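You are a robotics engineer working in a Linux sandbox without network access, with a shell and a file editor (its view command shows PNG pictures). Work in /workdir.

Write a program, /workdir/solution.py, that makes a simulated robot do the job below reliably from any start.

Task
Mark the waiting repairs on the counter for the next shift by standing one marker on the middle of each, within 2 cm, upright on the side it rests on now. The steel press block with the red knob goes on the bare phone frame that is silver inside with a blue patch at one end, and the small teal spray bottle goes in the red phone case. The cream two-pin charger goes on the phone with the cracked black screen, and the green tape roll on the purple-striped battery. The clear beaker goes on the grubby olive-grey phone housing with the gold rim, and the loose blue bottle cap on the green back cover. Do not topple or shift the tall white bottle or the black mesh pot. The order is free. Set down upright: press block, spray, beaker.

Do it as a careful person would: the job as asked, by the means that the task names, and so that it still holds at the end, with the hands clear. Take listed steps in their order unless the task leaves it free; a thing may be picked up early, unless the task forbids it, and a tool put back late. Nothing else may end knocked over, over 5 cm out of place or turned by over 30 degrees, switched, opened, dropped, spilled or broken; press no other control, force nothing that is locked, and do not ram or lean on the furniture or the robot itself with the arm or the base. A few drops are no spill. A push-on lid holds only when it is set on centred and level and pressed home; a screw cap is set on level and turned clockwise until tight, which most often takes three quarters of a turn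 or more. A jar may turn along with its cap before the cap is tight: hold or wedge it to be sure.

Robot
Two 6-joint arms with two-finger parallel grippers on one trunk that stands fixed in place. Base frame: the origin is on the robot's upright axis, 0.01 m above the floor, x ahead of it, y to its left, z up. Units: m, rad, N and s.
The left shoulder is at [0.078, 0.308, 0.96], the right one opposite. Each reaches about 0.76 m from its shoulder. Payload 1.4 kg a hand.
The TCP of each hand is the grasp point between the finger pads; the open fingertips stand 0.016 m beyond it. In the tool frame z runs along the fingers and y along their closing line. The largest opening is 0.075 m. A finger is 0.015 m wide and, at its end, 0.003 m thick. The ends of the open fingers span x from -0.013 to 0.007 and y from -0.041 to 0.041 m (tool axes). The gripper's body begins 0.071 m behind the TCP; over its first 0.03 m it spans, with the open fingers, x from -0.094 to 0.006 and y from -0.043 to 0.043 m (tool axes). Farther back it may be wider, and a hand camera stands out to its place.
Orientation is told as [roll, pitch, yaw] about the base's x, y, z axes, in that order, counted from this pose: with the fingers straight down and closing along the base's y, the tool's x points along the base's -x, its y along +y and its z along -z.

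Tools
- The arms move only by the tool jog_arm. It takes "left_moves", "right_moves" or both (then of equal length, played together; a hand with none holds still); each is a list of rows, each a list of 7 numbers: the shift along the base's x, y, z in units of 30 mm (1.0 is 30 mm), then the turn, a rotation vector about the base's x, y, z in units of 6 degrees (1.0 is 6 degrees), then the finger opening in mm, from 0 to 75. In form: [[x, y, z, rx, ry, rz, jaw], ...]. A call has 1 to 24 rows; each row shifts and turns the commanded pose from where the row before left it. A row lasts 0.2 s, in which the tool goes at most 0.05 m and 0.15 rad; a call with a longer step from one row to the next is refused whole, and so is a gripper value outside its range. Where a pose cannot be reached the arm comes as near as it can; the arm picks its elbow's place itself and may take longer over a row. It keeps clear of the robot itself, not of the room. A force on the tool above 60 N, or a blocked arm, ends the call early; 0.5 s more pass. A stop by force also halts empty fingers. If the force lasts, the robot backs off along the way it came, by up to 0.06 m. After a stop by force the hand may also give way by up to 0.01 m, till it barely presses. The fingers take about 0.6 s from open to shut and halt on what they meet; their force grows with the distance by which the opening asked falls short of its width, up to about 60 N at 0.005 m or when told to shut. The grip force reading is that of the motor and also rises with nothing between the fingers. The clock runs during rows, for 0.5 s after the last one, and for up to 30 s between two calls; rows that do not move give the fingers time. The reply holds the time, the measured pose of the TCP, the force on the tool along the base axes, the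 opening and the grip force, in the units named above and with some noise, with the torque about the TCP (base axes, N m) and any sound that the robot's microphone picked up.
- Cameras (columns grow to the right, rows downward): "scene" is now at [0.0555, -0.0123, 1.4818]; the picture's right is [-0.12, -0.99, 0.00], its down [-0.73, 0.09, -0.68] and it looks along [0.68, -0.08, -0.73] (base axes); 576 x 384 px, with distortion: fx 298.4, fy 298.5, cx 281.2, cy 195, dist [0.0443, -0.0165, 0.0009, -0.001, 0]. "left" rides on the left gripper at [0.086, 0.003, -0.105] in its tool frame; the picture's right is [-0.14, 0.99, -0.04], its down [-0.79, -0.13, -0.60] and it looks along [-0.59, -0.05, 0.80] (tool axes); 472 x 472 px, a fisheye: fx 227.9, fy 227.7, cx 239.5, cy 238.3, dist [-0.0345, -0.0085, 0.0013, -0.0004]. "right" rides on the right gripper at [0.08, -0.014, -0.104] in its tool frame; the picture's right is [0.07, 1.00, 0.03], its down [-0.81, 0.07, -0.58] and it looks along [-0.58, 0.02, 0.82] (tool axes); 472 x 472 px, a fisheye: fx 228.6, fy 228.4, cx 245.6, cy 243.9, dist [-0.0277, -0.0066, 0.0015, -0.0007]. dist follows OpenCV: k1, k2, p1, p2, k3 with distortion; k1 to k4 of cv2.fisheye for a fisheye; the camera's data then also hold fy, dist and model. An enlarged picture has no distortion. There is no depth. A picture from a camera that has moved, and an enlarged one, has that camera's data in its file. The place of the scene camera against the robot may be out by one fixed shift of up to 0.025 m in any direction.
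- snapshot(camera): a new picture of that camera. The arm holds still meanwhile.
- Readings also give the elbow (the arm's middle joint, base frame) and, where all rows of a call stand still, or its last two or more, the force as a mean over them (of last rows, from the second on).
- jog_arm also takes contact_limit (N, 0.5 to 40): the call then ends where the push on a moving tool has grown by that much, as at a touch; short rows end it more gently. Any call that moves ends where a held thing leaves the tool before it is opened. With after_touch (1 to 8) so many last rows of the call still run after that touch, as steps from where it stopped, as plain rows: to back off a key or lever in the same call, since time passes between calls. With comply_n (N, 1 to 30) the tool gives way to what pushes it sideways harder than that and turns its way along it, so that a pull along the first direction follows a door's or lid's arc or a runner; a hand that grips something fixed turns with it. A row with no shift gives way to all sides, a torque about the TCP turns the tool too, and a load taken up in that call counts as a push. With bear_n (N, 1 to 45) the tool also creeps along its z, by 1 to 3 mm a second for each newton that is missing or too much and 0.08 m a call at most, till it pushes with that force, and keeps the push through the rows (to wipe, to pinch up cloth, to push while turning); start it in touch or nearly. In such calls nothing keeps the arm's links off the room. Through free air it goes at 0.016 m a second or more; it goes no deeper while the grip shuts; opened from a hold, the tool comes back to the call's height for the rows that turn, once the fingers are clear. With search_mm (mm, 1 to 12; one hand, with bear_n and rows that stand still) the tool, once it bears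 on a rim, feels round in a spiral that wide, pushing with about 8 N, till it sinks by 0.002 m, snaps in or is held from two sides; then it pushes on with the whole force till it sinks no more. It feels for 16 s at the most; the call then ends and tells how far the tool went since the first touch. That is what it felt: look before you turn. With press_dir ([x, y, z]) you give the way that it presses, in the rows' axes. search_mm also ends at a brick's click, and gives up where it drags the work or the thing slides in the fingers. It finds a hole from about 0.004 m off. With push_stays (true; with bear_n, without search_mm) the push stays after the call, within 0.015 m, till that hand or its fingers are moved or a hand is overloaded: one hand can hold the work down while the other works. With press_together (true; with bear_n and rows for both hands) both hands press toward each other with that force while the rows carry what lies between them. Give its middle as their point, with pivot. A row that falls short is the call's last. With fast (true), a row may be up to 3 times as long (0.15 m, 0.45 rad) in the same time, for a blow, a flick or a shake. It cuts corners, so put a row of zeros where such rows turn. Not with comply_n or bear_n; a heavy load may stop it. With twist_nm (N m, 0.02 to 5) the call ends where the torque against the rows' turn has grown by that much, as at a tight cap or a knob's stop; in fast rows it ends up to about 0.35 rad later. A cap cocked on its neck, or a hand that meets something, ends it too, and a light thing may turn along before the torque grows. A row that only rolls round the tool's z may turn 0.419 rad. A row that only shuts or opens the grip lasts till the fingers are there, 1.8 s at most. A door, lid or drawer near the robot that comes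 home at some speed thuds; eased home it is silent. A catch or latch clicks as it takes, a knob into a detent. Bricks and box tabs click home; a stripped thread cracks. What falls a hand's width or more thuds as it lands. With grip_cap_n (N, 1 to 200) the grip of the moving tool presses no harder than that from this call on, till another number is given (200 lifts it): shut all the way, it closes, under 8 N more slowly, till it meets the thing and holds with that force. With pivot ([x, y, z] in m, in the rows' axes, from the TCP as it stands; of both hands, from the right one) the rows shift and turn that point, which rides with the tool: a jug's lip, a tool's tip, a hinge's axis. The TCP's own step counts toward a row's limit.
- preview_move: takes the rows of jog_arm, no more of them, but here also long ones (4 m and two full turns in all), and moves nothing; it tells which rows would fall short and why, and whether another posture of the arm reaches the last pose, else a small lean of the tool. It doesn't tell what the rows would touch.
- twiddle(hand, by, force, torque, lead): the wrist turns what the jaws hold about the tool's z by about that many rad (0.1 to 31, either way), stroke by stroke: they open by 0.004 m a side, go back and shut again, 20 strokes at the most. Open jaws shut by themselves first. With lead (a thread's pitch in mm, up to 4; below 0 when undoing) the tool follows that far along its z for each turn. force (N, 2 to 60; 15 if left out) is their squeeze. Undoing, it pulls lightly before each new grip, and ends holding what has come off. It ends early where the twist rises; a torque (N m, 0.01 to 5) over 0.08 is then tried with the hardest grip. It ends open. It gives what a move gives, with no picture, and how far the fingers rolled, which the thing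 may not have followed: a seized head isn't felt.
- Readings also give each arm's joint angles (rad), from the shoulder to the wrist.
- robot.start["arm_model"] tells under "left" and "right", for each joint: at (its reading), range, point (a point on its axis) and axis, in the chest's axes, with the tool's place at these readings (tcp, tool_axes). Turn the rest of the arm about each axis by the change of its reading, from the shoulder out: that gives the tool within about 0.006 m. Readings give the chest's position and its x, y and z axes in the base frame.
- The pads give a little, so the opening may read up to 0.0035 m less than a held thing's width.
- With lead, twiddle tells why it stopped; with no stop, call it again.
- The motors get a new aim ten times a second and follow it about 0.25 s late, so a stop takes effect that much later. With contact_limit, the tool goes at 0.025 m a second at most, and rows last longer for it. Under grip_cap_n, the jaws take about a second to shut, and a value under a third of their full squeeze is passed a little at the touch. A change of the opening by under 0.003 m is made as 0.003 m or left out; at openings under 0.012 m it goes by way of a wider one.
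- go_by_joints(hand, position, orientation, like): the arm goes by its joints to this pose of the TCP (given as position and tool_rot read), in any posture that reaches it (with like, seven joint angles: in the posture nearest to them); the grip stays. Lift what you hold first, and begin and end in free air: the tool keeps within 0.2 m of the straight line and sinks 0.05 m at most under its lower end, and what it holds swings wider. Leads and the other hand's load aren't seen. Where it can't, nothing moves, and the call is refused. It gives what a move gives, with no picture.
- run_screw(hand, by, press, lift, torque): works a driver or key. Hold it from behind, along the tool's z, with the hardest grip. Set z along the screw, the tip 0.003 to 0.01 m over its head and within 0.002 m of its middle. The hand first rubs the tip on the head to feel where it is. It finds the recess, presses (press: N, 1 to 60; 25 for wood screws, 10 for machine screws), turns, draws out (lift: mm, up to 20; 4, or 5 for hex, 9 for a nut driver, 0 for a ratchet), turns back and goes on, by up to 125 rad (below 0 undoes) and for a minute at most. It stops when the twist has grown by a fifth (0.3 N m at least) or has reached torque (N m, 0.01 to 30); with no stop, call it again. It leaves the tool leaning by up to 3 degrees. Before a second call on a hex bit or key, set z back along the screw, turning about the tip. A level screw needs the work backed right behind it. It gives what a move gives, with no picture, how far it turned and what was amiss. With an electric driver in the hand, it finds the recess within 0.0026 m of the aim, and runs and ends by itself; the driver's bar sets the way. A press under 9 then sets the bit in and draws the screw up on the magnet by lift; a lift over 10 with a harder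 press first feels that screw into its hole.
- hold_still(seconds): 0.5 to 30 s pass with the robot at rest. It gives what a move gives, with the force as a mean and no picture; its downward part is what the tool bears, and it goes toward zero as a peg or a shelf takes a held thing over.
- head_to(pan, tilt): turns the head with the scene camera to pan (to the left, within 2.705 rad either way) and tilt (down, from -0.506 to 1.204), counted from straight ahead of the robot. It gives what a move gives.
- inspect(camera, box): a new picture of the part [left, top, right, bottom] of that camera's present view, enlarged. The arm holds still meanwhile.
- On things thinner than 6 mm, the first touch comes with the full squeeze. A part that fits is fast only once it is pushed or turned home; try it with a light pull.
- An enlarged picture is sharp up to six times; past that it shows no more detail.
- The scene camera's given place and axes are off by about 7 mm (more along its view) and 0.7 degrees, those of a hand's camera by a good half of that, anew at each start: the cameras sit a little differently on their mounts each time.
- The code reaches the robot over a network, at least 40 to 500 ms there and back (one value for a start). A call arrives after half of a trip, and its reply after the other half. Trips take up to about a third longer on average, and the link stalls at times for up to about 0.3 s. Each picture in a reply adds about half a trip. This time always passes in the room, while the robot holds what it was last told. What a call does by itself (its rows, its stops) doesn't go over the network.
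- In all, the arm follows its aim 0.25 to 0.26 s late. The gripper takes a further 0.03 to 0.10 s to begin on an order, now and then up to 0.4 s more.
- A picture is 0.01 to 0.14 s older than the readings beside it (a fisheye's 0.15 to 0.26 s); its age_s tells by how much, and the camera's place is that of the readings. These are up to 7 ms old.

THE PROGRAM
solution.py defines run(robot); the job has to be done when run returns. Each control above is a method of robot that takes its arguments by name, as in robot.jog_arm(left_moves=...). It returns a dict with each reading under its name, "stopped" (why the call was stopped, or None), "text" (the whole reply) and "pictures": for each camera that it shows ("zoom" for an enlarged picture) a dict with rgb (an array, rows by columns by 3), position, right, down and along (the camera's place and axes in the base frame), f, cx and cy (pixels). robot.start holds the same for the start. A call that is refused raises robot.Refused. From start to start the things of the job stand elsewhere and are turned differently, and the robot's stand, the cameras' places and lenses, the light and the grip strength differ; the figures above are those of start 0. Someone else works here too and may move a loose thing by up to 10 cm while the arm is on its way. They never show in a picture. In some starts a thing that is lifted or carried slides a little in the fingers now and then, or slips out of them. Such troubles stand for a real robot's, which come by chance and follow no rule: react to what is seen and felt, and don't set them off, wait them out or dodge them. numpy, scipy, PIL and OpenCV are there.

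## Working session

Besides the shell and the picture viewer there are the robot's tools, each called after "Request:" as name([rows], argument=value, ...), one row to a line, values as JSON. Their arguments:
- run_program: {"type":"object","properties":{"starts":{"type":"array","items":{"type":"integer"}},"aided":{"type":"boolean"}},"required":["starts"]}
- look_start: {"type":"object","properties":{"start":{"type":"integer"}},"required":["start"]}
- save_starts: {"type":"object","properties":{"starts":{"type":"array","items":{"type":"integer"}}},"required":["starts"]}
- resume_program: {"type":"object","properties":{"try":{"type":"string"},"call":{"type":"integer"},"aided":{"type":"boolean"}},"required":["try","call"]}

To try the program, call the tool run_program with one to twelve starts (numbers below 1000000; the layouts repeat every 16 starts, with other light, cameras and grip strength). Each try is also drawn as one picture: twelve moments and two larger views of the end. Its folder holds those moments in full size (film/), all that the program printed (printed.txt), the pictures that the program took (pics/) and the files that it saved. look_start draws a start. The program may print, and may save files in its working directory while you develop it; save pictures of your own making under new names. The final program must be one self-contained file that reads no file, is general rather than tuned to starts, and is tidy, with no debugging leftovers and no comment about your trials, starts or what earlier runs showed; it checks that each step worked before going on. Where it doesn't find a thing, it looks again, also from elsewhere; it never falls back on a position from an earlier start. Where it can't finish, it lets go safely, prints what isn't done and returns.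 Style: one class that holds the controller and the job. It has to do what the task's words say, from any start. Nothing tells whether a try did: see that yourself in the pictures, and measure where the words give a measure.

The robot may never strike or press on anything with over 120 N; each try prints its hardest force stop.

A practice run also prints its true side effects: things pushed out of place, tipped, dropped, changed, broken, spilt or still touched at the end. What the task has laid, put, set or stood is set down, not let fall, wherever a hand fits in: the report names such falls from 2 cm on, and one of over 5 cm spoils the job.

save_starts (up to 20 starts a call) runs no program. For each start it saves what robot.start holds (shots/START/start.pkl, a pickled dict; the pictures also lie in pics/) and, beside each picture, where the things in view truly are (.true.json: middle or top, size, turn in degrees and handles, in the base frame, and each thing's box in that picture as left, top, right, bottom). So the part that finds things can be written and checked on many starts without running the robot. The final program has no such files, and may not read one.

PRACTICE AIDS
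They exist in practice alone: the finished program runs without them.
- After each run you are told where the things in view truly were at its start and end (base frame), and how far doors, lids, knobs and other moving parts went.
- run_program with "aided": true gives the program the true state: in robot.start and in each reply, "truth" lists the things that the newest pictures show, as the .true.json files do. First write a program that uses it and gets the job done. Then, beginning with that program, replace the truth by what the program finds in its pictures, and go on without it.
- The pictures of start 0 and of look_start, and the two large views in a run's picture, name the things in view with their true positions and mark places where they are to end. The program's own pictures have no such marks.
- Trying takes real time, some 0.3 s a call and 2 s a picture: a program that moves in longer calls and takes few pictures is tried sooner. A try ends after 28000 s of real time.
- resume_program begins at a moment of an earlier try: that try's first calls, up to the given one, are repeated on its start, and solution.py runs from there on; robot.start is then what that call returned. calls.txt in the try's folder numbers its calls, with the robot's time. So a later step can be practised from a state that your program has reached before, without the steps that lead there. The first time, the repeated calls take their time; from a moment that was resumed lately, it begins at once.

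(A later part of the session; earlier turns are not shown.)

View /workdir/dev/ends0.png

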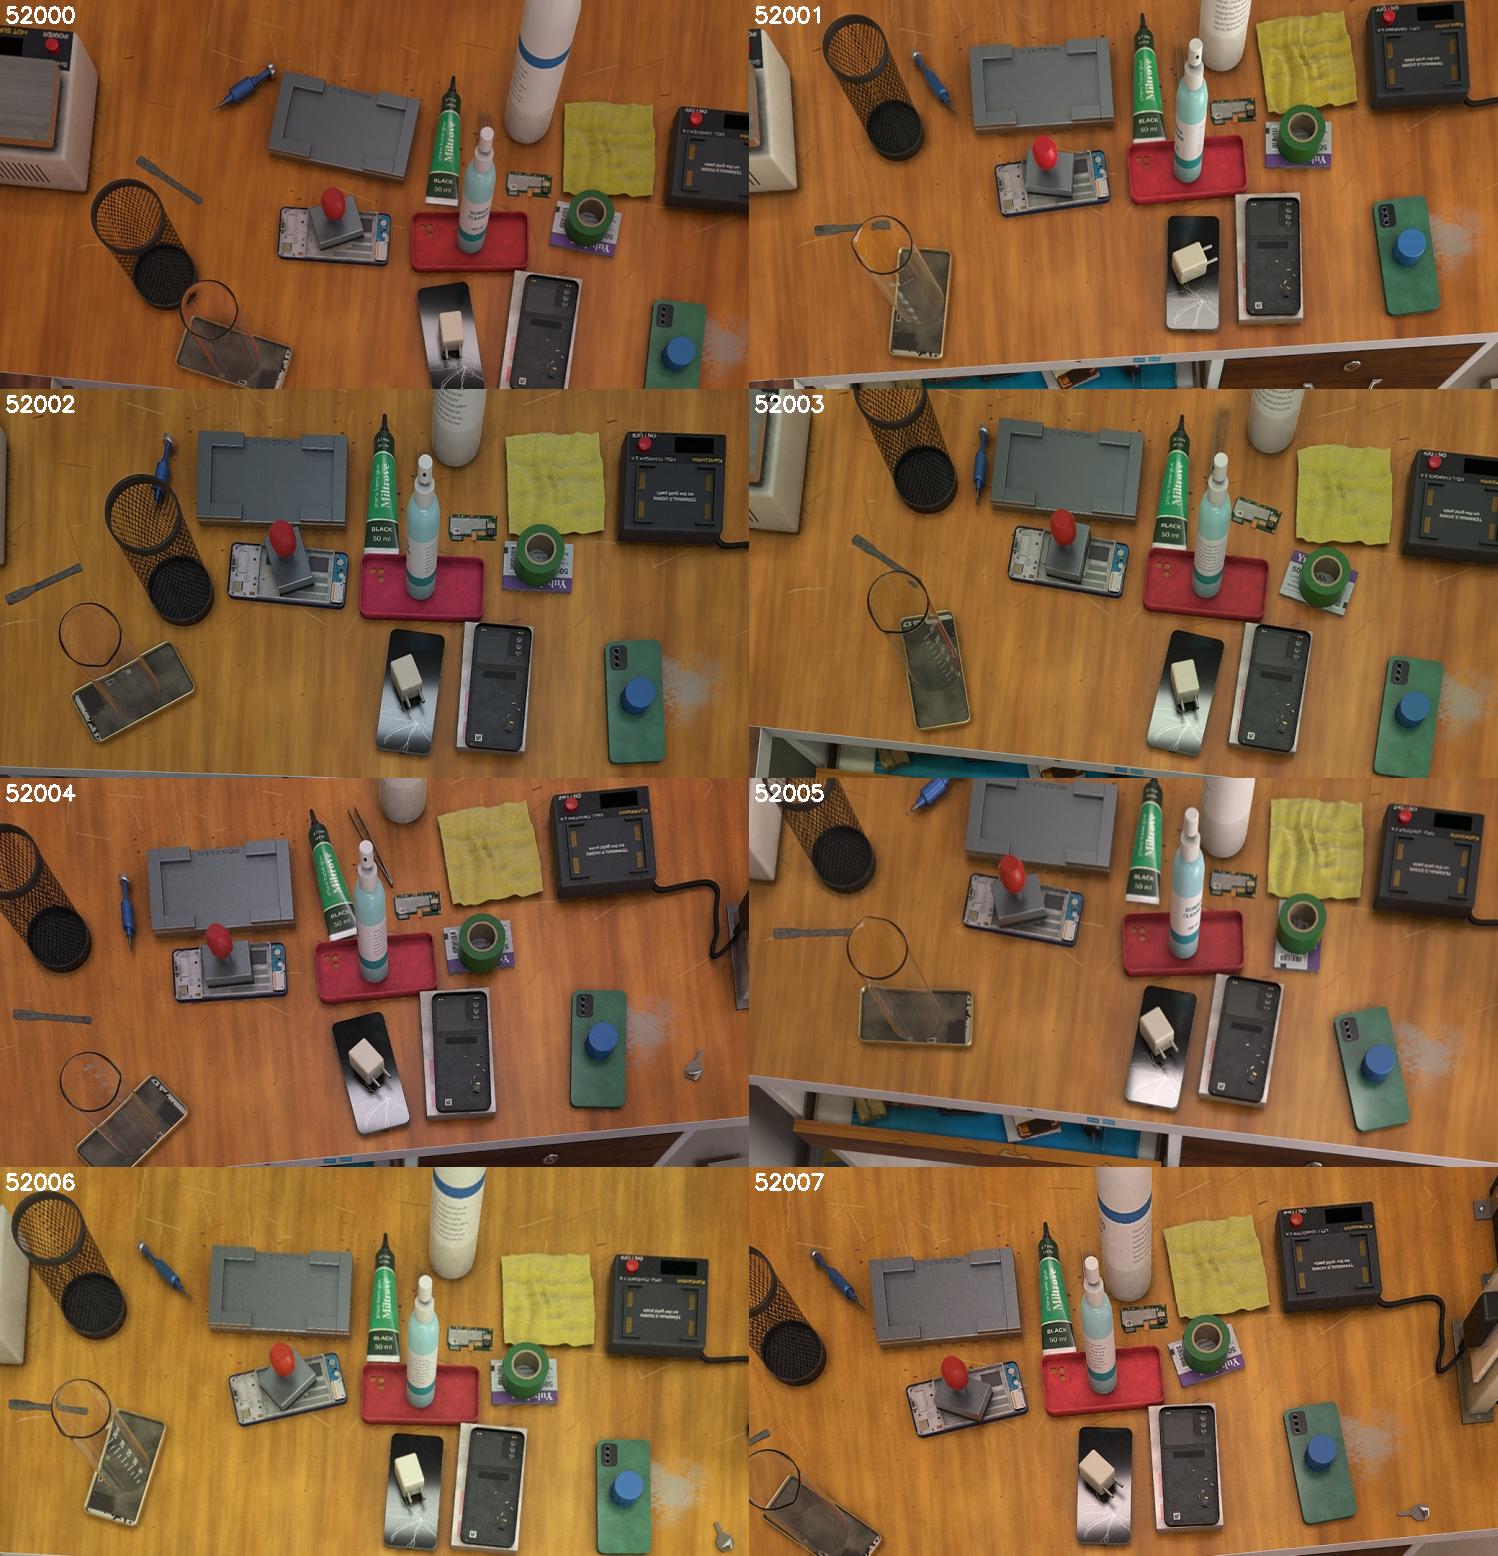

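View /workdir/dev/ends1.png

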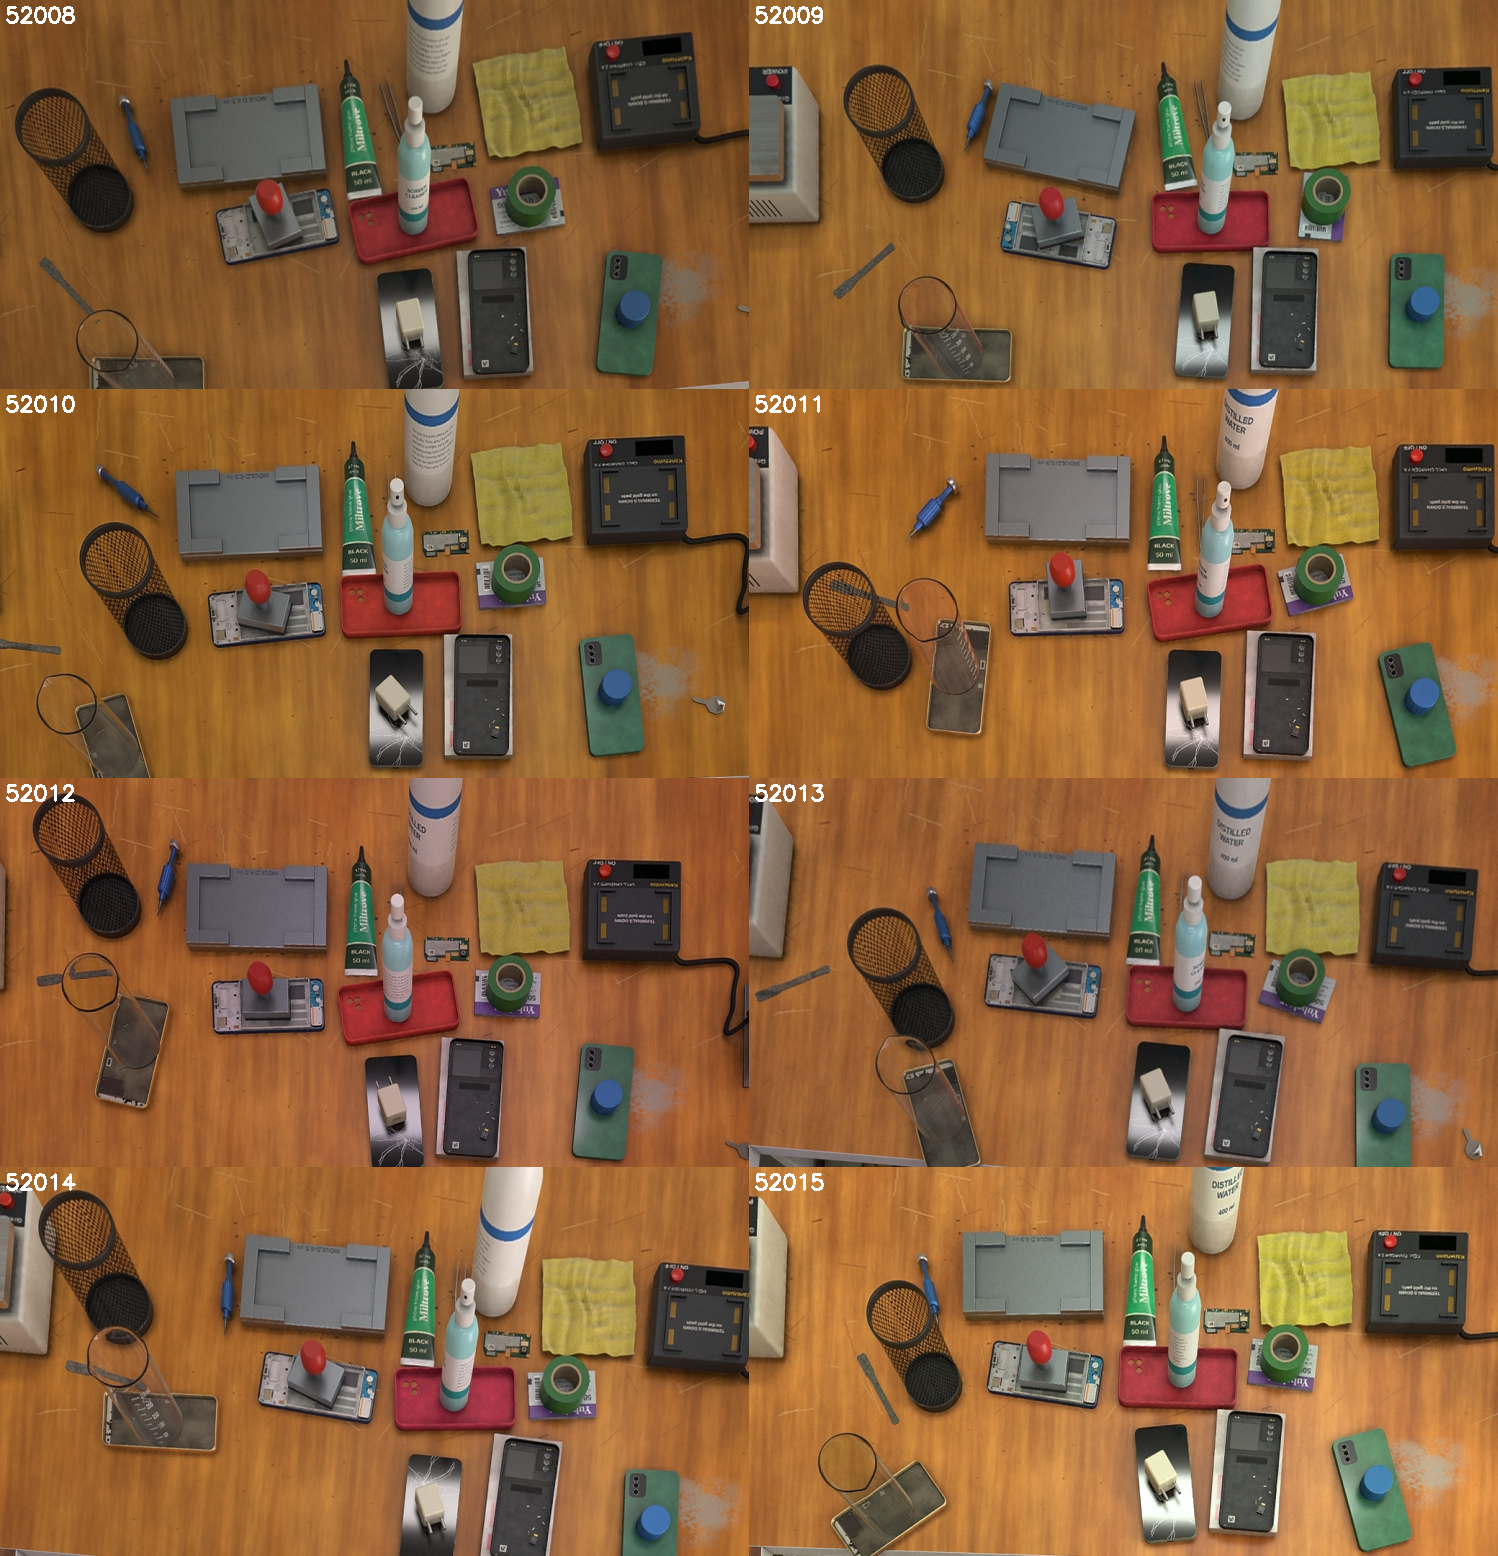

